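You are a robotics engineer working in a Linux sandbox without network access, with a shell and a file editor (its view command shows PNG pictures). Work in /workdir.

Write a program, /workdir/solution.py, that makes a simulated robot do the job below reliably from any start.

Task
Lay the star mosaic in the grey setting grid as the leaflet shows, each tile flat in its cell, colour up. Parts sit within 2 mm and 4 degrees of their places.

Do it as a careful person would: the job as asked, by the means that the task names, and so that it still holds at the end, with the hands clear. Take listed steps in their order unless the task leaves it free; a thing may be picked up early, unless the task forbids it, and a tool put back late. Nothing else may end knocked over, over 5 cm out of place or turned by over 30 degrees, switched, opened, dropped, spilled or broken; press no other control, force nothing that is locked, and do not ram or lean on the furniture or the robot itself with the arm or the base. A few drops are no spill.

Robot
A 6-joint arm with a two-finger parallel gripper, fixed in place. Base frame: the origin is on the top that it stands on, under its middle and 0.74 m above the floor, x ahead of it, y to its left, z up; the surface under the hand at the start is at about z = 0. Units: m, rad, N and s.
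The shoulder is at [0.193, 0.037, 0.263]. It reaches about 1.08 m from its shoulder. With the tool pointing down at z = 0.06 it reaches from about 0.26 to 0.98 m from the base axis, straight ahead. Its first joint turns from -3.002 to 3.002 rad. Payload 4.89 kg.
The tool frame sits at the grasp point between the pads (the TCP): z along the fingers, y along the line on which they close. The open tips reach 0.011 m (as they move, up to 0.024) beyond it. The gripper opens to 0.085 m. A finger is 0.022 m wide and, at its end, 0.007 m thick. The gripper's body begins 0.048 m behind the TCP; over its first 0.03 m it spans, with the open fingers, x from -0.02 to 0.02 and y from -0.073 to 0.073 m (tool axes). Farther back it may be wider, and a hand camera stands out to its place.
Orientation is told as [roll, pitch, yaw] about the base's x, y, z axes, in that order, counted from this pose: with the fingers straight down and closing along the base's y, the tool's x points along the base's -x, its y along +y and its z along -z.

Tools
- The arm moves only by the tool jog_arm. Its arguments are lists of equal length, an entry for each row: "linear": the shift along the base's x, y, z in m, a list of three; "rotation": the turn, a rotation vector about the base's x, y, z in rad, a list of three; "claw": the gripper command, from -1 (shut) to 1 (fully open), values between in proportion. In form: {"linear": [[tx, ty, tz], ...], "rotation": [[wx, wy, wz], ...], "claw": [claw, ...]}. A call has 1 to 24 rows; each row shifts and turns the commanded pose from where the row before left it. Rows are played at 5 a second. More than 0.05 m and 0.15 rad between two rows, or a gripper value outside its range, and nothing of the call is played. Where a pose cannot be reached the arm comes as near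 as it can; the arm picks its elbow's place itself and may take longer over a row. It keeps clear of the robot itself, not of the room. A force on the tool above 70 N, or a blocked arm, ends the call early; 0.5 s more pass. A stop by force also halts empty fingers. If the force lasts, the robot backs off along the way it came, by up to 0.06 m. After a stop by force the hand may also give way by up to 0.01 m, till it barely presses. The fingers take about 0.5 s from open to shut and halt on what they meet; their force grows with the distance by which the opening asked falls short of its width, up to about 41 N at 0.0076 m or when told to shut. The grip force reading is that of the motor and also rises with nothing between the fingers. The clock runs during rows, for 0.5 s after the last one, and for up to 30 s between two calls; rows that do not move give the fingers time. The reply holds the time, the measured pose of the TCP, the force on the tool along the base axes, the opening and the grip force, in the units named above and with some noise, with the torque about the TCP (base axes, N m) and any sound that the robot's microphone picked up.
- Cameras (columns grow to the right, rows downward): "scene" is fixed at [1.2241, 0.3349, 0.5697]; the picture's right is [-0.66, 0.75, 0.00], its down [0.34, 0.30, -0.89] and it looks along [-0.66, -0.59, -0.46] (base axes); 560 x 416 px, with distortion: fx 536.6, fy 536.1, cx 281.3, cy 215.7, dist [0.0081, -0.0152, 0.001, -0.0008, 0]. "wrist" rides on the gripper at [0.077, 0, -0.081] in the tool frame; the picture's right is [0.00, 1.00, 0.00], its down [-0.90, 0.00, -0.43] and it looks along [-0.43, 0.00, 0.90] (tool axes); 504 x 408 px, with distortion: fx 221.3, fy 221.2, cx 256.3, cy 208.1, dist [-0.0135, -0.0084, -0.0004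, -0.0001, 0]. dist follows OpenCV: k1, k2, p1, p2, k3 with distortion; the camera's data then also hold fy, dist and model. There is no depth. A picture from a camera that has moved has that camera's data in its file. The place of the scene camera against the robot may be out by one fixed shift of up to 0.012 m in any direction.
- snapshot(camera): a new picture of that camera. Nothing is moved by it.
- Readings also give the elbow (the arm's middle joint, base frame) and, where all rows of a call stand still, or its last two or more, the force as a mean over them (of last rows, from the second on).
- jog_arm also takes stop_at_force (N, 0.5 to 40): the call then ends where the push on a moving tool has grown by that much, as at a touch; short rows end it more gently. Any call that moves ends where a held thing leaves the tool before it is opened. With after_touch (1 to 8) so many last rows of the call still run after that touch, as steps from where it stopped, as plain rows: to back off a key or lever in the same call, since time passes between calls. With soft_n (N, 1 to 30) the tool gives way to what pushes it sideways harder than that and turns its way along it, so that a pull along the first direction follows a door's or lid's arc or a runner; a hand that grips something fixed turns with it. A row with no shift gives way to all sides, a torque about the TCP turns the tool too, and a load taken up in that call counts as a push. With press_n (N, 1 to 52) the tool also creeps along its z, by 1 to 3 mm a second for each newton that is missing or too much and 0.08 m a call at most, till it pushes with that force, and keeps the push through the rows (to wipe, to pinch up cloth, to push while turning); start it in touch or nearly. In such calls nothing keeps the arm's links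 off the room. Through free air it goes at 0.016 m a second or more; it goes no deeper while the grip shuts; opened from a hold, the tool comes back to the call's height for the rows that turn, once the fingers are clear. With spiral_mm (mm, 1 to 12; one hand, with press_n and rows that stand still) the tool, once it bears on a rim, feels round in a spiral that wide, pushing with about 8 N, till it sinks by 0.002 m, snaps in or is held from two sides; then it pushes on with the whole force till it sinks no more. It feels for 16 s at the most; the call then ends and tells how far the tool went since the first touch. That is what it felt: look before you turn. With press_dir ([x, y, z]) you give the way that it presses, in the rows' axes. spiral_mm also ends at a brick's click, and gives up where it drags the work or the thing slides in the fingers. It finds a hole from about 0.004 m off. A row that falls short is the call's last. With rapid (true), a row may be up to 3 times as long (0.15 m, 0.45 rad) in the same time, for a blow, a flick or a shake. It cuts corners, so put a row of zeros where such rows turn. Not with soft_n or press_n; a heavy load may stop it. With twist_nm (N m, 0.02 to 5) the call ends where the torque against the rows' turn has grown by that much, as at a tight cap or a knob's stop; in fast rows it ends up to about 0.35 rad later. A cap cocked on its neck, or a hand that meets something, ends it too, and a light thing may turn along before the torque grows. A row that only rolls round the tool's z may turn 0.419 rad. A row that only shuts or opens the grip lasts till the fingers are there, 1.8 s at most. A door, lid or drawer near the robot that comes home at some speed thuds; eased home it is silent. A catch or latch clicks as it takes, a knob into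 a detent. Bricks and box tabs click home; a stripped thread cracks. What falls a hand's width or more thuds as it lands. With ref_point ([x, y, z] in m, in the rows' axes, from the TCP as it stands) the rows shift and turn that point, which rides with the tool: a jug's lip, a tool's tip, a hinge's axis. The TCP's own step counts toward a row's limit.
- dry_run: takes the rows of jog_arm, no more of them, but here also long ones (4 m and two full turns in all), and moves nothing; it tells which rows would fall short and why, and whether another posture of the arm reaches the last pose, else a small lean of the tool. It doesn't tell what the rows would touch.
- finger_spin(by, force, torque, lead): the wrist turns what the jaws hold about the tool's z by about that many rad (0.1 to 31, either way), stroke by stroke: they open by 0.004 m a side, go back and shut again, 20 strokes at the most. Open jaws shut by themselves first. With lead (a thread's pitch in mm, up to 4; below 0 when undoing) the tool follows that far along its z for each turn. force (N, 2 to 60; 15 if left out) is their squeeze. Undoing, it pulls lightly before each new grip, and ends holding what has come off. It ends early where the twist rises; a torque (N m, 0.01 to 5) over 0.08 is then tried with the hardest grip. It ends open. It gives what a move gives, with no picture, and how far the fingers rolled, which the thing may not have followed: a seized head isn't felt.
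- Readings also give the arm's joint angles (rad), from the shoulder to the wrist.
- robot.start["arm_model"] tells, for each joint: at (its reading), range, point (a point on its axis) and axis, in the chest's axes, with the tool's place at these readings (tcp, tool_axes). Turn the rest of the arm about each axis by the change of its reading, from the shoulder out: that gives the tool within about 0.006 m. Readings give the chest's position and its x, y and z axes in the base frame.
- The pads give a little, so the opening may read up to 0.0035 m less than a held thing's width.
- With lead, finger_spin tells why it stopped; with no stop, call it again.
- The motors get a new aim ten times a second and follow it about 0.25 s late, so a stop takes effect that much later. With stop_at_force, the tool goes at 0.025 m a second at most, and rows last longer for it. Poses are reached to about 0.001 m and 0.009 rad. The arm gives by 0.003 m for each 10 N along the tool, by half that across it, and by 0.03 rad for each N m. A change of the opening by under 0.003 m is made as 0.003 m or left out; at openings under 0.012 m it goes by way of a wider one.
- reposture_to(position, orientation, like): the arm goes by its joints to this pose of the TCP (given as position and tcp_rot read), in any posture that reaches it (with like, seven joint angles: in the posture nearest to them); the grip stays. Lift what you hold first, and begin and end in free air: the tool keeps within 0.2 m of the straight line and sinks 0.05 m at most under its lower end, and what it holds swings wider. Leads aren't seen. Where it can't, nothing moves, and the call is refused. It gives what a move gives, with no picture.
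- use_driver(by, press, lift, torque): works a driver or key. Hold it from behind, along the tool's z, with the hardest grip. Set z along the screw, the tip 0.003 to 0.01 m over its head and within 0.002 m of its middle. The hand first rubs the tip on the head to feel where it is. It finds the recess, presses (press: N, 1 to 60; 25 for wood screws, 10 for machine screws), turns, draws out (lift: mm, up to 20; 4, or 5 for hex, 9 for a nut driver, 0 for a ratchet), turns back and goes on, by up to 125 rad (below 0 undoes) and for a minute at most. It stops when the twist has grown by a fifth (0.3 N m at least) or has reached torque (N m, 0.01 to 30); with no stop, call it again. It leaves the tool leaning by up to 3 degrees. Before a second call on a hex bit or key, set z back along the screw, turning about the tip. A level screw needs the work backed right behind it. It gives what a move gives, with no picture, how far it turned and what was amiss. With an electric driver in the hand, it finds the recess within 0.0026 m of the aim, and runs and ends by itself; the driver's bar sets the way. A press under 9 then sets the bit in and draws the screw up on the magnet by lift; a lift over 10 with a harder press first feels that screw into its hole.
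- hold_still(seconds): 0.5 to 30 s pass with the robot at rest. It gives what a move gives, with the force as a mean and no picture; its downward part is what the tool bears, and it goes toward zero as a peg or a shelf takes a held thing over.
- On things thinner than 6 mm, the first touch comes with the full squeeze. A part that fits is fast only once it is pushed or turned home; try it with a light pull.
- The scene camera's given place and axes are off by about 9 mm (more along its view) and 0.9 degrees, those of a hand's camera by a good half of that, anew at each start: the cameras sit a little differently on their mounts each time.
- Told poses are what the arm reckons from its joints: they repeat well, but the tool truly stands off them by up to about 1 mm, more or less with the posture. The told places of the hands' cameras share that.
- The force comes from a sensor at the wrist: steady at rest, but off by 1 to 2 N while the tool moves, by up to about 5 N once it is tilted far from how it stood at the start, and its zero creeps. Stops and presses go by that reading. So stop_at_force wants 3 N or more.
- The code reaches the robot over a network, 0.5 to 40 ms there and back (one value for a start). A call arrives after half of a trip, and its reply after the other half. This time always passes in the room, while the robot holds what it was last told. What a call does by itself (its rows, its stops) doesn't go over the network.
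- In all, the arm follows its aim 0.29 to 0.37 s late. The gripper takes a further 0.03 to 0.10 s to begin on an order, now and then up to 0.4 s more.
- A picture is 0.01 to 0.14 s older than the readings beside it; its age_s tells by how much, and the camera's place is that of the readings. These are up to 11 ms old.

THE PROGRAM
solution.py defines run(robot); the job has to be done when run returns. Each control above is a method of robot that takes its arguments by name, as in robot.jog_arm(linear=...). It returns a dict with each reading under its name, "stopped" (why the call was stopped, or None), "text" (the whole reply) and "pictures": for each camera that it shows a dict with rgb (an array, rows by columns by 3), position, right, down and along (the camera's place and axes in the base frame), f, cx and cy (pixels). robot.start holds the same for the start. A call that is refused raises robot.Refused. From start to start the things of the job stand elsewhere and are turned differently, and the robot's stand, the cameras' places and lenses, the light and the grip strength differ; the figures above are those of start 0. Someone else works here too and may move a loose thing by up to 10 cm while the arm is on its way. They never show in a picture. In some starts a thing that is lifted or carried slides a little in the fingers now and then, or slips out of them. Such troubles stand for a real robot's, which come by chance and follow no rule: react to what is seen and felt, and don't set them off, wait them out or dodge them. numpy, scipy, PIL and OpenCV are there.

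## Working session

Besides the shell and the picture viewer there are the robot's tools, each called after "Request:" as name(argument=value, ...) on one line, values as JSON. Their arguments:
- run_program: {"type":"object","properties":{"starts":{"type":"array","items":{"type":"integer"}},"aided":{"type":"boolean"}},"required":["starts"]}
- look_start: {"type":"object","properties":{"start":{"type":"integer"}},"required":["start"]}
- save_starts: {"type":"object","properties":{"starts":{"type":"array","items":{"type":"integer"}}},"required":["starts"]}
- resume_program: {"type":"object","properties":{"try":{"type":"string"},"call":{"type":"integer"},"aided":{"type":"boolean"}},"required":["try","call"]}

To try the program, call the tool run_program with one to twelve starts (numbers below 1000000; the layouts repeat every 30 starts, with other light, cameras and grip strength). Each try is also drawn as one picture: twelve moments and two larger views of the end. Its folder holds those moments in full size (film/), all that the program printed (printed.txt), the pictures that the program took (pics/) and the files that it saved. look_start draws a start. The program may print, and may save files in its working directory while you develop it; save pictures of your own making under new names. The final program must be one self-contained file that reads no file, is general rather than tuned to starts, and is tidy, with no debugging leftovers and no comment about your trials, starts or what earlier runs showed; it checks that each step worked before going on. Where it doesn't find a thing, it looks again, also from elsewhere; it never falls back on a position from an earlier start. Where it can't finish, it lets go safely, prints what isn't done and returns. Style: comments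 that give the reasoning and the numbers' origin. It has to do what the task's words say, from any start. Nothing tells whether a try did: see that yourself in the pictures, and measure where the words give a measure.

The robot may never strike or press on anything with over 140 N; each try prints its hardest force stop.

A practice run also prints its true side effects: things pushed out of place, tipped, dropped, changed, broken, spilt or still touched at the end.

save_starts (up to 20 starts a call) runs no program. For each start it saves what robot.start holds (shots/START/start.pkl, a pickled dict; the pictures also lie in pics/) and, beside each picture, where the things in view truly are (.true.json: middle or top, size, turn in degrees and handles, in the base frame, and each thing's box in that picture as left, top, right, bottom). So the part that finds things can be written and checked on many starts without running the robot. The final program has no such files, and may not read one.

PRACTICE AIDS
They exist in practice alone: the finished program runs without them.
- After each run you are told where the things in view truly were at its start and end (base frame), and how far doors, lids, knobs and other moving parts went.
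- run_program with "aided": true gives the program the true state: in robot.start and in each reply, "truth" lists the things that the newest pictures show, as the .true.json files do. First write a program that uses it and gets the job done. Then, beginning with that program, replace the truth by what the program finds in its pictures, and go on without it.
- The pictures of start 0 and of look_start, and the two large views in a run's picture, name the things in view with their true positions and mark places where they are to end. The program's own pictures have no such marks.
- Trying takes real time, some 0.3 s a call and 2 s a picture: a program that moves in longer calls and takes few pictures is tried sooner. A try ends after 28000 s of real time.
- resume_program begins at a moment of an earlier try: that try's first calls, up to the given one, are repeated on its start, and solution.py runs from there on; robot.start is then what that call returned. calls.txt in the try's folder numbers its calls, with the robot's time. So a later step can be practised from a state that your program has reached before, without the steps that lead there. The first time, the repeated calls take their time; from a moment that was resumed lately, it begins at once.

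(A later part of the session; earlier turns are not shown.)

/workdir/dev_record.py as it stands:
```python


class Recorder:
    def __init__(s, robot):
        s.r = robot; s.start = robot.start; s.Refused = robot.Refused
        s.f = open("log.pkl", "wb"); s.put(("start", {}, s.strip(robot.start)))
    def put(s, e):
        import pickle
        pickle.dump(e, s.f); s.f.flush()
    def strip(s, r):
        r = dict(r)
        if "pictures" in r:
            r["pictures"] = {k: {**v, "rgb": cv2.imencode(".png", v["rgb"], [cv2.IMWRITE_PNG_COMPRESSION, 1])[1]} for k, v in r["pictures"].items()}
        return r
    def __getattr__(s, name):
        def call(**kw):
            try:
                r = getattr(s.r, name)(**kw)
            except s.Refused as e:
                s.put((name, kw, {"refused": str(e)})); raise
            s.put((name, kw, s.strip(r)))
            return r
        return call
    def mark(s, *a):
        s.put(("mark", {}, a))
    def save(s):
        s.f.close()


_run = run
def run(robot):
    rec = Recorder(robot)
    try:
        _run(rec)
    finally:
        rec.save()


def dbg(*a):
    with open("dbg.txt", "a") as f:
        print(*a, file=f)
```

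Request:
run_program(starts=[150,151,153,154,155,156,158,160,161,163,164,165])

```text
start 150: the program ran to its end; ended at 927 s after 481 calls; force stops 0; side effects: none; picture: runs/023_start150/film.png
truly, at the start (base frame, m): mosaic setting grid middle [0.484, -0.338, 0.014], turned -179.0 degrees; diamond tile middle [0.686, -0.26, 0.017], turned 58.0 degrees; diamond tile middle [0.758, -0.48, 0.017], turned 177.0 degrees; diamond tile middle [0.822, -0.375, 0.017], turned -179.0 degrees; diamond tile middle [0.903, -0.395, 0.017], turned -90.0 degrees; diamond tile middle [0.694, -0.48, 0.017], turned -178.0 degrees; diamond tile middle [0.758, -0.375, 0.017], turned 177.0 degrees; diamond tile middle [0.839, -0.463, 0.017], turned 86.0 degrees; diamond tile middle [0.94, -0.332, 0.014], turned 91.0 degrees; triangle tile middle [0.788, -0.206, 0.008], turned 92.0 degrees; triangle tile middle [0.763, -0.274, 0.017], turned 177.0 degrees; triangle tile middle [0.694, -0.337, 0.017], turned 80.0 degrees; triangle tile middle [0.878, -0.208, 0.011], turned -3.0 degrees; square tile middle [0.103, -0.283, 0.017], turned 50.0 degrees; square tile middle [0.177, -0.275, 0.017], turned 177.0 degrees; square tile middle [0.243, -0.275, 0.017], turned -179.0 degrees
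truly, at the end (base frame, m): mosaic setting grid middle [0.499, -0.405, 0.014], turned -180.0 degrees; diamond tile middle [0.535, -0.202, 0.008], turned 173.0 degrees; diamond tile middle [0.758, -0.48, 0.017], turned 177.0 degrees; diamond tile middle [0.822, -0.375, 0.017], turned -179.0 degrees; diamond tile middle [0.903, -0.395, 0.017], turned -90.0 degrees; diamond tile middle [0.694, -0.48, 0.017], turned -178.0 degrees; diamond tile middle [0.758, -0.375, 0.017], turned 177.0 degrees; diamond tile middle [0.68, -0.136, 0.008], turned -65.0 degrees; diamond tile middle [0.94, -0.332, 0.014], turned 91.0 degrees; triangle tile middle [0.763, -0.274, 0.017], turned 177.0 degrees; triangle tile middle [0.694, -0.337, 0.017], turned 80.0 degrees; triangle tile middle [0.878, -0.208, 0.011], turned -3.0 degrees; square tile middle [0.103, -0.283, 0.017], turned 50.0 degrees; square tile middle [0.477, -0.154, 0.008], turned -71.0 degrees; square tile middle [0.243, -0.275, 0.017], turned -179.0 degrees; border tile middle [0.054, -0.458, 0.014], turned 157.0 degrees
The mosaic is laid.

start 151: the program ran to its end; ended at 1574 s after 1018 calls; force stops 0; side effects: none; picture: runs/023_start151/film.png
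truly, at the start (base frame, m): mosaic setting grid middle [0.511, -0.14, 0.014], turned -92.0 degrees; diamond tile middle [0.698, -0.341, 0.017], turned -1.0 degrees; diamond tile middle [0.758, -0.38, 0.017], turned 177.0 degrees; diamond tile middle [0.822, -0.275, 0.017], turned -179.0 degrees; diamond tile middle [0.928, -0.362, 0.016], turned 115.0 degrees; diamond tile middle [0.915, -0.205, 0.017], turned -100.0 degrees; diamond tile middle [0.703, -0.25, 0.017], turned 114.0 degrees; diamond tile middle [0.822, -0.38, 0.017], turned -179.0 degrees; diamond tile middle [0.938, -0.283, 0.015], turned 91.0 degrees; triangle tile middle [0.727, -0.187, 0.017], turned 99.0 degrees; triangle tile middle [0.824, -0.143, 0.017], turned 84.0 degrees; triangle tile middle [0.931, -0.116, 0.008], turned 138.0 degrees; triangle tile middle [0.712, -0.104, 0.01], turned -16.0 degrees; square tile middle [0.243, -0.395, 0.017], turned 132.0 degrees; square tile middle [0.177, -0.175, 0.017], turned 177.0 degrees; square tile middle [0.245, -0.127, 0.016], turned 76.0 degrees
truly, at the end (base frame, m): mosaic setting grid middle [0.511, -0.14, 0.014], turned -92.0 degrees; diamond tile middle [0.471, -0.155, 0.032], turned -69.0 degrees; diamond tile middle [0.526, -0.18, 0.032], turned -159.0 degrees; diamond tile middle [0.496, -0.1, 0.032], turned -159.0 degrees; diamond tile middle [0.551, -0.125, 0.032], turned 110.0 degrees; diamond tile middle [0.472, -0.123, 0.032], turned -114.0 degrees; diamond tile middle [0.551, -0.157, 0.032], turned -114.0 degrees; diamond tile middle [0.494, -0.178, 0.032], turned 156.0 degrees; diamond tile middle [0.529, -0.101, 0.032], turned 156.0 degrees; triangle tile middle [0.448, -0.139, 0.032], turned 178.0 degrees; triangle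 tile middle [0.51, -0.203, 0.032], turned -92.0 degrees; triangle tile middle [0.513, -0.077, 0.032], turned 88.0 degrees; triangle tile middle [0.575, -0.142, 0.032], turned -2.0 degrees; square tile middle [0.569, -0.086, 0.032], turned 178.0 degrees; square tile middle [0.565, -0.197, 0.032], turned 178.0 degrees; square tile middle [0.457, -0.082, 0.032], turned 88.0 degrees
Stopped, as trying again does not help. Not laid: 4 x green bar

start 153: the program ran to its end; ended at 1190 s after 785 calls; force stops 0; side effects: none; picture: runs/023_start153/film.png
truly, at the start (base frame, m): mosaic setting grid middle [0.411, -0.444, 0.014], turned 96.0 degrees; diamond tile middle [0.275, -0.644, 0.017], turned 92.0 degrees; diamond tile middle [0.17, -0.708, 0.017], turned 87.0 degrees; diamond tile middle [0.275, -0.772, 0.017], turned 91.0 degrees; diamond tile middle [0.132, -0.845, 0.017], turned 43.0 degrees; diamond tile middle [0.187, -0.638, 0.017], turned -158.0 degrees; diamond tile middle [0.275, -0.708, 0.017], turned 87.0 degrees; diamond tile middle [0.17, -0.772, 0.017], turned 91.0 degrees; diamond tile middle [0.328, -0.891, 0.014], turned 156.0 degrees; triangle tile middle [0.376, -0.649, 0.017], turned 92.0 degrees; triangle tile middle [0.38, -0.777, 0.017], turned 62.0 degrees; triangle tile middle [0.396, -0.87, 0.017], turned 180.0 degrees; triangle tile middle [0.249, -0.885, 0.013], turned 94.0 degrees; square tile middle [0.345, -0.029, 0.017], turned -164.0 degrees; square tile middle [0.375, -0.127, 0.017], turned 87.0 degrees; square tile middle [0.375, -0.193, 0.017], turned 91.0 degrees
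truly, at the end (base frame, m): mosaic setting grid middle [0.411, -0.444, 0.014], turned 96.0 degrees; diamond tile middle [0.374, -0.464, 0.032], turned 118.0 degrees; diamond tile middle [0.448, -0.424, 0.032], turned 118.0 degrees; diamond tile middle [0.391, -0.407, 0.032], turned 28.0 degrees; diamond tile middle [0.431, -0.481, 0.032], turned 28.0 degrees; diamond tile middle [0.37, -0.432, 0.032], turned -106.0 degrees; diamond tile middle [0.451, -0.457, 0.032], turned 73.0 degrees; diamond tile middle [0.423, -0.404, 0.032], turned 164.0 degrees; diamond tile middle [0.399, -0.484, 0.032], turned 163.0 degrees; triangle tile middle [0.404, -0.382, 0.032], turned 96.0 degrees; triangle tile middle [0.474, -0.437, 0.032], turned 6.0 degrees; triangle tile middle [0.417, -0.506, 0.032], turned -85.0 degrees; triangle tile middle [0.348, -0.451, 0.032], turned -174.0 degrees; square tile middle [0.351, -0.394, 0.032], turned -174.0 degrees; square tile middle [0.46, -0.383, 0.032], turned 96.0 degrees; square tile middle [0.472, -0.494, 0.032], turned 95.0 degrees
The mosaic is laid.

start 154: the program ran to its end; ended at 1798 s after 1100 calls; force stops 0; side effects: none; picture: runs/023_start154/film.png
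truly, at the start (base frame, m): mosaic setting grid middle [0.454, -0.256, 0.014], turned 97.0 degrees; diamond tile middle [0.646, -0.325, 0.017], turned -178.0 degrees; diamond tile middle [0.71, -0.43, 0.017], turned 177.0 degrees; diamond tile middle [0.77, -0.173, 0.014], turned -66.0 degrees; diamond tile middle [0.838, -0.43, 0.017], turned 179.0 degrees; diamond tile middle [0.646, -0.43, 0.017], turned -178.0 degrees; diamond tile middle [0.71, -0.325, 0.017], turned 177.0 degrees; diamond tile middle [0.774, -0.43, 0.017], turned -179.0 degrees; diamond tile middle [0.838, -0.325, 0.017], turned 179.0 degrees; triangle tile middle [0.651, -0.224, 0.017], turned -178.0 degrees; triangle tile middle [0.636, -0.148, 0.008], turned -83.0 degrees; triangle tile middle [0.887, -0.483, 0.013], turned 0.0 degrees; triangle tile middle [0.742, -0.232, 0.017], turned 88.0 degrees; square tile middle [0.13, -0.245, 0.017], turned 171.0 degrees; square tile middle [0.004, -0.302, 0.013], turned 160.0 degrees; square tile middle [0.005, -0.373, 0.013], turned 102.0 degrees
truly, at the end (base frame, m): mosaic setting grid middle [0.454, -0.256, 0.014], turned 97.0 degrees; diamond tile middle [0.433, -0.22, 0.032], turned -150.0 degrees; diamond tile middle [0.475, -0.294, 0.032], turned -151.0 degrees; diamond tile middle [0.492, -0.235, 0.032], turned -60.0 degrees; diamond tile middle [0.418, -0.277, 0.032], turned 120.0 degrees; diamond tile middle [0.495, -0.267, 0.032], turned -105.0 degrees; diamond tile middle [0.443, -0.298, 0.032], turned 165.0 degrees; diamond tile middle [0.413, -0.245, 0.032], turned 75.0 degrees; diamond tile middle [0.466, -0.215, 0.032], turned 165.0 degrees; triangle tile middle [0.517, -0.249, 0.032], turned 7.0 degrees; triangle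 tile middle [0.446, -0.194, 0.032], turned 97.0 degrees; triangle tile middle [0.463, -0.319, 0.032], turned -84.0 degrees; triangle tile middle [0.392, -0.264, 0.032], turned -173.0 degrees; square tile middle [0.502, -0.194, 0.032], turned -172.0 degrees; square tile middle [0.393, -0.208, 0.032], turned 97.0 degrees; square tile middle [0.517, -0.304, 0.032], turned -173.0 degrees
Stopped, as trying again does not help. Not laid: 1 x green bar

start 155: the program ran to its end; ended at 766 s after 415 calls; force stops 0; side effects: none; picture: runs/023_start155/film.png
truly, at the start (base frame, m): mosaic setting grid middle [0.453, -0.301, 0.014], turned -95.0 degrees; diamond tile middle [0.68, -0.385, 0.017], turned -64.0 degrees; diamond tile middle [0.805, -0.281, 0.017], turned -125.0 degrees; diamond tile middle [0.772, -0.375, 0.017], turned -179.0 degrees; diamond tile middle [0.827, -0.515, 0.017], turned -5.0 degrees; diamond tile middle [0.701, -0.483, 0.017], turned -137.0 degrees; diamond tile middle [0.895, -0.468, 0.012], turned -32.0 degrees; diamond tile middle [0.772, -0.48, 0.017], turned -179.0 degrees; diamond tile middle [0.836, -0.375, 0.017], turned 179.0 degrees; triangle tile middle [0.643, -0.254, 0.017], turned 52.0 degrees; triangle tile middle [0.816, -0.201, 0.008], turned -96.0 degrees; triangle tile middle [0.741, -0.201, 0.01], turned -19.0 degrees; triangle tile middle [0.877, -0.295, 0.017], turned -162.0 degrees; square tile middle [0.029, -0.281, 0.017], turned -149.0 degrees; square tile middle [0.127, -0.275, 0.017], turned 177.0 degrees; square tile middle [0.19, -0.214, 0.014], turned -17.0 degrees
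truly, at the end (base frame, m): mosaic setting grid middle [0.453, -0.301, 0.014], turned -95.0 degrees; diamond tile middle [0.68, -0.385, 0.017], turned -64.0 degrees; diamond tile middle [0.598, -0.121, 0.008], turned -75.0 degrees; diamond tile middle [0.772, -0.375, 0.017], turned -179.0 degrees; diamond tile middle [0.827, -0.515, 0.017], turned -5.0 degrees; diamond tile middle [0.661, -0.16, 0.008], turned 107.0 degrees; diamond tile middle [0.898, -0.469, 0.008], turned -23.0 degrees; diamond tile middle [0.772, -0.48, 0.017], turned -179.0 degrees; diamond tile middle [0.836, -0.375, 0.017], turned 179.0 degrees; triangle tile middle [0.643, -0.254, 0.017], turned 52.0 degrees; triangle tile middle [0.816, -0.201, 0.008], turned -96.0 degrees; triangle tile middle [0.697, -0.303, 0.017], turned -94.0 degrees; triangle tile middle [0.877, -0.295, 0.017], turned -162.0 degrees; square tile middle [0.553, -0.477, 0.008], turned -94.0 degrees; square tile middle [0.127, -0.275, 0.017], turned 177.0 degrees; square tile middle [0.19, -0.214, 0.014], turned -17.0 degrees
The mosaic is laid.

start 156: the program ran to its end; ended at 866 s after 473 calls; force stops 1, the hardest at 70 N; side effects: none; picture: runs/023_start156/film.png
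truly, at the start (base frame, m): mosaic setting grid middle [0.493, -0.369, 0.014], turned 175.0 degrees; diamond tile middle [0.704, -0.375, 0.017], turned -175.0 degrees; diamond tile middle [0.758, -0.48, 0.017], turned 177.0 degrees; diamond tile middle [0.83, -0.388, 0.017], turned -9.0 degrees; diamond tile middle [0.906, -0.534, 0.016], turned 166.0 degrees; diamond tile middle [0.746, -0.203, 0.008], turned 92.0 degrees; diamond tile middle [0.758, -0.375, 0.017], turned 177.0 degrees; diamond tile middle [0.688, -0.462, 0.017], turned -82.0 degrees; diamond tile middle [0.914, -0.424, 0.017], turned -43.0 degrees; triangle tile middle [0.695, -0.286, 0.017], turned 24.0 degrees; triangle tile middle [0.763, -0.274, 0.017], turned 177.0 degrees; triangle tile middle [0.826, -0.22, 0.012], turned -140.0 degrees; triangle tile middle [0.899, -0.234, 0.017], turned 153.0 degrees; square tile middle [0.313, -0.368, 0.017], turned 38.0 degrees; square tile middle [0.187, -0.301, 0.017], turned -173.0 degrees; square tile middle [0.065, -0.336, 0.014], turned -11.0 degrees
truly, at the end (base frame, m): mosaic setting grid middle [0.512, -0.315, 0.014], turned 175.0 degrees; diamond tile middle [0.704, -0.375, 0.017], turned -175.0 degrees; diamond tile middle [0.64, -0.073, 0.008], turned 83.0 degrees; diamond tile middle [0.83, -0.388, 0.017], turned -9.0 degrees; diamond tile middle [0.906, -0.534, 0.016], turned 166.0 degrees; diamond tile middle [0.746, -0.203, 0.008], turned 92.0 degrees; diamond tile middle [0.758, -0.375, 0.017], turned 177.0 degrees; diamond tile middle [0.719, 0.017, 0.008], turned 28.0 degrees; diamond tile middle [0.914, -0.424, 0.017], turned -43.0 degrees; triangle tile middle [0.669, -0.162, 0.008], turned 92.0 degrees; triangle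 tile middle [0.763, -0.274, 0.017], turned 177.0 degrees; triangle tile middle [0.826, -0.22, 0.012], turned -140.0 degrees; triangle tile middle [0.899, -0.234, 0.017], turned 153.0 degrees; square tile middle [0.313, -0.368, 0.017], turned 38.0 degrees; square tile middle [0.638, 0.013, 0.008], turned -128.0 degrees; border tile middle [0.091, -0.475, 0.017], turned 158.0 degrees
The mosaic is laid.

start 158: the program ran to its end; ended at 851 s after 445 calls; force stops 0; side effects: none; picture: runs/023_start158/film.png
truly, at the start (base frame, m): mosaic setting grid middle [0.454, -0.39, 0.014], turned 180.0 degrees; diamond tile middle [0.644, -0.375, 0.017], turned -178.0 degrees; diamond tile middle [0.708, -0.48, 0.017], turned 177.0 degrees; diamond tile middle [0.772, -0.375, 0.017], turned -179.0 degrees; diamond tile middle [0.893, -0.535, 0.013], turned 47.0 degrees; diamond tile middle [0.644, -0.48, 0.017], turned -178.0 degrees; diamond tile middle [0.708, -0.375, 0.017], turned 177.0 degrees; diamond tile middle [0.772, -0.48, 0.017], turned -179.0 degrees; diamond tile middle [0.849, -0.363, 0.017], turned -54.0 degrees; triangle tile middle [0.652, -0.258, 0.017], turned 174.0 degrees; triangle tile middle [0.716, -0.209, 0.008], turned 33.0 degrees; triangle tile middle [0.784, -0.265, 0.017], turned 170.0 degrees; triangle tile middle [0.894, -0.238, 0.011], turned 106.0 degrees; square tile middle [0.013, -0.376, 0.014], turned -43.0 degrees; square tile middle [0.011, -0.456, 0.014], turned -135.0 degrees; square tile middle [0.193, -0.275, 0.017], turned -179.0 degrees
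truly, at the end (base frame, m): mosaic setting grid middle [0.454, -0.39, 0.014], turned 180.0 degrees; diamond tile middle [0.644, -0.375, 0.017], turned -178.0 degrees; diamond tile middle [0.708, -0.48, 0.017], turned 177.0 degrees; diamond tile middle [0.399, -0.17, 0.008], turned 46.0 degrees; diamond tile middle [0.893, -0.535, 0.013], turned 47.0 degrees; diamond tile middle [0.644, -0.48, 0.017], turned -178.0 degrees; diamond tile middle [0.708, -0.375, 0.017], turned 177.0 degrees; diamond tile middle [0.64, -0.093, 0.008], turned 179.0 degrees; diamond tile middle [0.849, -0.363, 0.017], turned -54.0 degrees; triangle tile middle [0.534, -0.169, 0.008], turned 32.0 degrees; triangle tile middle [0.716, -0.209, 0.008], turned 33.0 degrees; triangle tile middle [0.784, -0.265, 0.017], turned 170.0 degrees; triangle tile middle [0.894, -0.238, 0.011], turned 106.0 degrees; square tile middle [0.535, -0.063, 0.008], turned 98.0 degrees; square tile middle [0.011, -0.456, 0.014], turned -135.0 degrees; square tile middle [0.26, -0.24, 0.017], turned -80.0 degrees
The mosaic is laid.

start 160: the program ran to its end; ended at 334 s after 198 calls; force stops 0; side effects: none; picture: runs/023_start160/film.png
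truly, at the start (base frame, m): mosaic setting grid middle [0.501, -0.324, 0.014], turned -172.0 degrees; diamond tile middle [0.694, -0.375, 0.017], turned -178.0 degrees; diamond tile middle [0.758, -0.48, 0.017], turned 177.0 degrees; diamond tile middle [0.822, -0.375, 0.017], turned -179.0 degrees; diamond tile middle [0.886, -0.48, 0.017], turned 179.0 degrees; diamond tile middle [0.694, -0.48, 0.017], turned -178.0 degrees; diamond tile middle [0.758, -0.375, 0.017], turned 177.0 degrees; diamond tile middle [0.937, -0.229, 0.013], turned -125.0 degrees; diamond tile middle [0.899, -0.391, 0.017], turned -161.0 degrees; triangle tile middle [0.736, -0.206, 0.008], turned 89.0 degrees; triangle tile middle [0.811, -0.48, 0.017], turned -17.0 degrees; triangle tile middle [0.848, -0.208, 0.008], turned 90.0 degrees; triangle tile middle [0.924, -0.302, 0.017], turned -84.0 degrees; square tile middle [0.271, -0.204, 0.012], turned 163.0 degrees; square tile middle [0.108, -0.276, 0.017], turned 77.0 degrees; square tile middle [0.243, -0.275, 0.017], turned -179.0 degrees
truly, at the end (base frame, m): mosaic setting grid middle [0.501, -0.324, 0.014], turned -172.0 degrees; diamond tile middle [0.412, -0.129, 0.008], turned -44.0 degrees; diamond tile middle [0.758, -0.48, 0.017], turned 177.0 degrees; diamond tile middle [0.822, -0.375, 0.017], turned -179.0 degrees; diamond tile middle [0.886, -0.48, 0.017], turned 179.0 degrees; diamond tile middle [0.694, -0.48, 0.017], turned -178.0 degrees; diamond tile middle [0.758, -0.375, 0.017], turned 177.0 degrees; diamond tile middle [0.937, -0.229, 0.013], turned -125.0 degrees; diamond tile middle [0.899, -0.391, 0.017], turned -161.0 degrees; triangle tile middle [0.736, -0.206, 0.008], turned 89.0 degrees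; triangle tile middle [0.811, -0.48, 0.017], turned -18.0 degrees; triangle tile middle [0.848, -0.208, 0.008], turned 90.0 degrees; triangle tile middle [0.924, -0.302, 0.017], turned -84.0 degrees; square tile middle [0.271, -0.204, 0.012], turned 163.0 degrees; square tile middle [0.108, -0.276, 0.017], turned 77.0 degrees; square tile middle [0.243, -0.275, 0.017], turned -179.0 degrees
Stopped, as there is no place to put the green bar down. Not laid: 4 x blue diamond, 4 x yellow diamond, 4 x white triangle, 4 x red square, 4 x green bar

start 161: the program ran to its end; ended at 1305 s after 889 calls; force stops 0; side effects: none; picture: runs/023_start161/film.png
truly, at the start (base frame, m): mosaic setting grid middle [0.511, -0.332, 0.014], turned -177.0 degrees; diamond tile middle [0.936, -0.465, 0.013], turned 153.0 degrees; diamond tile middle [0.758, -0.48, 0.017], turned 177.0 degrees; diamond tile middle [0.822, -0.375, 0.017], turned -179.0 degrees; diamond tile middle [0.914, -0.293, 0.017], turned 39.0 degrees; diamond tile middle [0.694, -0.48, 0.017], turned -178.0 degrees; diamond tile middle [0.912, -0.371, 0.017], turned 78.0 degrees; diamond tile middle [0.822, -0.48, 0.017], turned -179.0 degrees; diamond tile middle [0.931, -0.214, 0.008], turned 94.0 degrees; triangle tile middle [0.712, -0.268, 0.017], turned -95.0 degrees; triangle tile middle [0.738, -0.2, 0.008], turned -117.0 degrees; triangle tile middle [0.747, -0.334, 0.017], turned 7.0 degrees; triangle tile middle [0.804, -0.222, 0.015], turned 19.0 degrees; square tile middle [0.066, -0.429, 0.015], turned -105.0 degrees; square tile middle [0.246, -0.208, 0.013], turned 31.0 degrees; square tile middle [0.104, -0.352, 0.017], turned 152.0 degrees
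truly, at the end (base frame, m): mosaic setting grid middle [0.511, -0.332, 0.014], turned -177.0 degrees; diamond tile middle [0.549, -0.314, 0.032], turned 115.0 degrees; diamond tile middle [0.529, -0.371, 0.032], turned -155.0 degrees; diamond tile middle [0.472, -0.35, 0.032], turned -65.0 degrees; diamond tile middle [0.492, -0.294, 0.032], turned 25.0 degrees; diamond tile middle [0.496, -0.371, 0.032], turned 160.0 degrees; diamond tile middle [0.471, -0.318, 0.032], turned 70.0 degrees; diamond tile middle [0.525, -0.293, 0.032], turned -20.0 degrees; diamond tile middle [0.55, -0.346, 0.032], turned 71.0 degrees; triangle tile middle [0.512, -0.395, 0.032], turned -87.0 degrees; triangle tile middle [0.448, -0.335, 0.032], turned -177.0 degrees; triangle tile middle [0.573, -0.329, 0.032], turned 2.0 degrees; triangle tile middle [0.508, -0.27, 0.032], turned 93.0 degrees; square tile middle [0.569, -0.385, 0.032], turned -88.0 degrees; square tile middle [0.564, -0.274, 0.032], turned 2.0 degrees; square tile middle [0.453, -0.279, 0.032], turned -177.0 degrees
The mosaic is laid.

start 163: the program ran to its end; ended at 789 s after 420 calls; force stops 0; side effects: none; picture: runs/023_start163/film.png
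truly, at the start (base frame, m): mosaic setting grid middle [0.49, -0.385, 0.014], turned 178.0 degrees; diamond tile middle [0.697, -0.342, 0.017], turned -22.0 degrees; diamond tile middle [0.758, -0.48, 0.017], turned 177.0 degrees; diamond tile middle [0.841, -0.268, 0.017], turned 3.0 degrees; diamond tile middle [0.924, -0.501, 0.017], turned -95.0 degrees; diamond tile middle [0.694, -0.48, 0.017], turned -178.0 degrees; diamond tile middle [0.829, -0.371, 0.017], turned -142.0 degrees; diamond tile middle [0.822, -0.48, 0.017], turned -179.0 degrees; diamond tile middle [0.938, -0.413, 0.014], turned -54.0 degrees; triangle tile middle [0.69, -0.241, 0.017], turned -133.0 degrees; triangle tile middle [0.763, -0.274, 0.017], turned 177.0 degrees; triangle tile middle [0.914, -0.206, 0.008], turned 105.0 degrees; triangle tile middle [0.907, -0.295, 0.017], turned 56.0 degrees; square tile middle [0.056, -0.325, 0.013], turned -99.0 degrees; square tile middle [0.177, -0.275, 0.017], turned 177.0 degrees; square tile middle [0.243, -0.275, 0.017], turned -179.0 degrees
truly, at the end (base frame, m): mosaic setting grid middle [0.49, -0.385, 0.014], turned 178.0 degrees; diamond tile middle [0.697, -0.342, 0.017], turned -22.0 degrees; diamond tile middle [0.551, -0.184, 0.008], turned 173.0 degrees; diamond tile middle [0.841, -0.268, 0.017], turned 3.0 degrees; diamond tile middle [0.924, -0.501, 0.017], turned -94.0 degrees; diamond tile middle [0.499, -0.038, 0.008], turned 142.0 degrees; diamond tile middle [0.829, -0.371, 0.017], turned -142.0 degrees; diamond tile middle [0.822, -0.48, 0.017], turned -179.0 degrees; diamond tile middle [0.939, -0.413, 0.014], turned -54.0 degrees; triangle tile middle [0.693, -0.242, 0.017], turned -133.0 degrees; triangle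 tile middle [0.416, -0.079, 0.008], turned 157.0 degrees; triangle tile middle [0.914, -0.206, 0.008], turned 105.0 degrees; triangle tile middle [0.907, -0.295, 0.017], turned 56.0 degrees; square tile middle [0.056, -0.325, 0.013], turned -99.0 degrees; square tile middle [0.616, -0.136, 0.008], turned -180.0 degrees; square tile middle [0.243, -0.275, 0.017], turned -179.0 degrees
The mosaic is laid.

start 164: the program ran to its end; ended at 888 s after 466 calls; force stops 0; side effects: none; picture: runs/023_start164/film.png
truly, at the start (base frame, m): mosaic setting grid middle [0.508, -0.255, 0.014], turned 3.0 degrees; diamond tile middle [0.771, -0.424, 0.017], turned -1.0 degrees; diamond tile middle [0.76, -0.534, 0.016], turned 20.0 degrees; diamond tile middle [0.935, -0.367, 0.015], turned 82.0 degrees; diamond tile middle [0.7, -0.222, 0.015], turned -161.0 degrees; diamond tile middle [0.694, -0.48, 0.017], turned -178.0 degrees; diamond tile middle [0.801, -0.202, 0.008], turned 83.0 degrees; diamond tile middle [0.693, -0.395, 0.017], turned 51.0 degrees; diamond tile middle [0.942, -0.448, 0.013], turned 42.0 degrees; triangle tile middle [0.948, -0.294, 0.008], turned 167.0 degrees; triangle tile middle [0.703, -0.306, 0.017], turned 42.0 degrees; triangle tile middle [0.848, -0.345, 0.017], turned 8.0 degrees; triangle tile middle [0.94, -0.207, 0.008], turned 155.0 degrees; square tile middle [0.11, -0.275, 0.017], turned -178.0 degrees; square tile middle [0.188, -0.412, 0.017], turned 63.0 degrees; square tile middle [0.302, -0.284, 0.017], turned 117.0 degrees
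truly, at the end (base frame, m): mosaic setting grid middle [0.508, -0.255, 0.014], turned 3.0 degrees; diamond tile middle [0.727, -0.111, 0.008], turned -157.0 degrees; diamond tile middle [0.76, -0.534, 0.016], turned 20.0 degrees; diamond tile middle [0.935, -0.367, 0.015], turned 82.0 degrees; diamond tile middle [0.7, -0.222, 0.015], turned -161.0 degrees; diamond tile middle [0.578, -0.475, 0.008], turned -68.0 degrees; diamond tile middle [0.801, -0.202, 0.008], turned 83.0 degrees; diamond tile middle [0.693, -0.395, 0.017], turned 51.0 degrees; diamond tile middle [0.942, -0.448, 0.013], turned 42.0 degrees; triangle tile middle [0.948, -0.294, 0.008], turned 167.0 degrees; triangle tile middle [0.703, -0.306, 0.017], turned 41.0 degrees; triangle tile middle [0.464, -0.456, 0.008], turned 65.0 degrees; triangle tile middle [0.94, -0.207, 0.008], turned 155.0 degrees; square tile middle [0.382, -0.456, 0.008], turned 118.0 degrees; square tile middle [0.188, -0.412, 0.017], turned 63.0 degrees; square tile middle [0.302, -0.284, 0.017], turned 117.0 degrees
The mosaic is laid.

start 165: the program ran to its end; ended at 771 s after 421 calls; force stops 0; side effects: none; picture: runs/023_start165/film.png
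truly, at the start (base frame, m): mosaic setting grid middle [0.501, -0.371, 0.014], turned -176.0 degrees; diamond tile middle [0.694, -0.375, 0.017], turned -178.0 degrees; diamond tile middle [0.758, -0.48, 0.017], turned 177.0 degrees; diamond tile middle [0.822, -0.375, 0.017], turned -179.0 degrees; diamond tile middle [0.886, -0.48, 0.017], turned 179.0 degrees; diamond tile middle [0.694, -0.48, 0.017], turned -178.0 degrees; diamond tile middle [0.758, -0.375, 0.017], turned 177.0 degrees; diamond tile middle [0.822, -0.48, 0.017], turned -179.0 degrees; diamond tile middle [0.886, -0.36, 0.017], turned 2.0 degrees; triangle tile middle [0.699, -0.244, 0.017], turned -98.0 degrees; triangle tile middle [0.891, -0.205, 0.008], turned 172.0 degrees; triangle tile middle [0.772, -0.198, 0.008], turned -50.0 degrees; triangle tile middle [0.891, -0.274, 0.017], turned 179.0 degrees; square tile middle [0.083, -0.289, 0.017], turned -178.0 degrees; square tile middle [0.177, -0.275, 0.017], turned 177.0 degrees; square tile middle [0.243, -0.275, 0.017], turned -179.0 degrees
truly, at the end (base frame, m): mosaic setting grid middle [0.501, -0.371, 0.014], turned -176.0 degrees; diamond tile middle [0.694, -0.376, 0.017], turned -178.0 degrees; diamond tile middle [0.757, -0.482, 0.017], turned 177.0 degrees; diamond tile middle [0.822, -0.377, 0.017], turned -179.0 degrees; diamond tile middle [0.509, -0.148, 0.008], turned -37.0 degrees; diamond tile middle [0.693, -0.481, 0.017], turned -178.0 degrees; diamond tile middle [0.758, -0.377, 0.017], turned 177.0 degrees; diamond tile middle [0.732, -0.106, 0.008], turned 95.0 degrees; diamond tile middle [0.886, -0.362, 0.017], turned 2.0 degrees; triangle tile middle [0.699, -0.246, 0.017], turned -98.0 degrees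; triangle tile middle [0.428, -0.19, 0.008], turned 138.0 degrees; triangle tile middle [0.772, -0.198, 0.008], turned -50.0 degrees; triangle tile middle [0.891, -0.276, 0.017], turned 179.0 degrees; square tile middle [0.083, -0.289, 0.017], turned -178.0 degrees; square tile middle [0.177, -0.275, 0.017], turned 177.0 degrees; square tile middle [0.402, -0.122, 0.008], turned -136.0 degrees
The mosaic is laid.
```

```bash
cd /workdir; ls; ls runs | tail -20; wc -l parts/*.py; cat build.sh
```

```text
build.sh
cal
dev_record.py
ed.py
exp1.py
exp2.py
exp3.py
exp4.py
exp5.py
exp6.py
exp7.py
exp8.py
explore_lib.py
gfit.py
gfit2.py
gfit3.py
grab.py
hook.py
k.py
lib.py
mkset.py
mont.py
nb.py
parts
parts_017
parts_018
parts_019
parts_020
parts_021
parts_021b
parts_022
parts_023
pics
replay.py
runs
shots
sm.py
sm2.py
solution.py
start0
t_board.py
t_body.py
t_cal.py
t_cal2.py
t_calls.py
t_crop.py
t_dry.py
t_edge.py
t_end.py
t_fit.py
t_g.py
t_ghost.py
t_grasp.py
t_hue.py
t_land.py
t_land2.py
t_leaf.py
t_ms.py
t_nb.py
t_new.py
t_new2.py
t_new3.py
t_pics.py
t_rep.py
t_rep2.py
t_roll.py
t_room.py
t_short.py
t_slips.py
t_snaps.py
t_survey.py
t_tile.py
t_white.py
t_white2.py
t_why.py
t_x.py
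t_z.py
t_zoom.py
truth.py
tset.py
v
021_start140
021_start143
021_start147
021_start149
022_start130
022_start133
022_start140
022_start149
023_start150
023_start151
023_start153
023_start154
023_start155
023_start156
023_start158
023_start160
023_start161
023_start163
023_start164
023_start165
   255 parts/10_geometry.py
    78 parts/20_kinematics.py
   150 parts/30_view.py
   178 parts/40_grid.py
   327 parts/45_tiles.py
   236 parts/50_arm.py
   187 parts/60_grasps.py
   397 parts/70_scene.py
   563 parts/80_job.py
  2371 total
# build.sh [experiment file]: lib.py = the parts; solution.py = parts + experiment + recorder
cd /workdir; cat parts/[0-9]*.py > lib.py
cat lib.py $1 dev_record.py > solution.py
```

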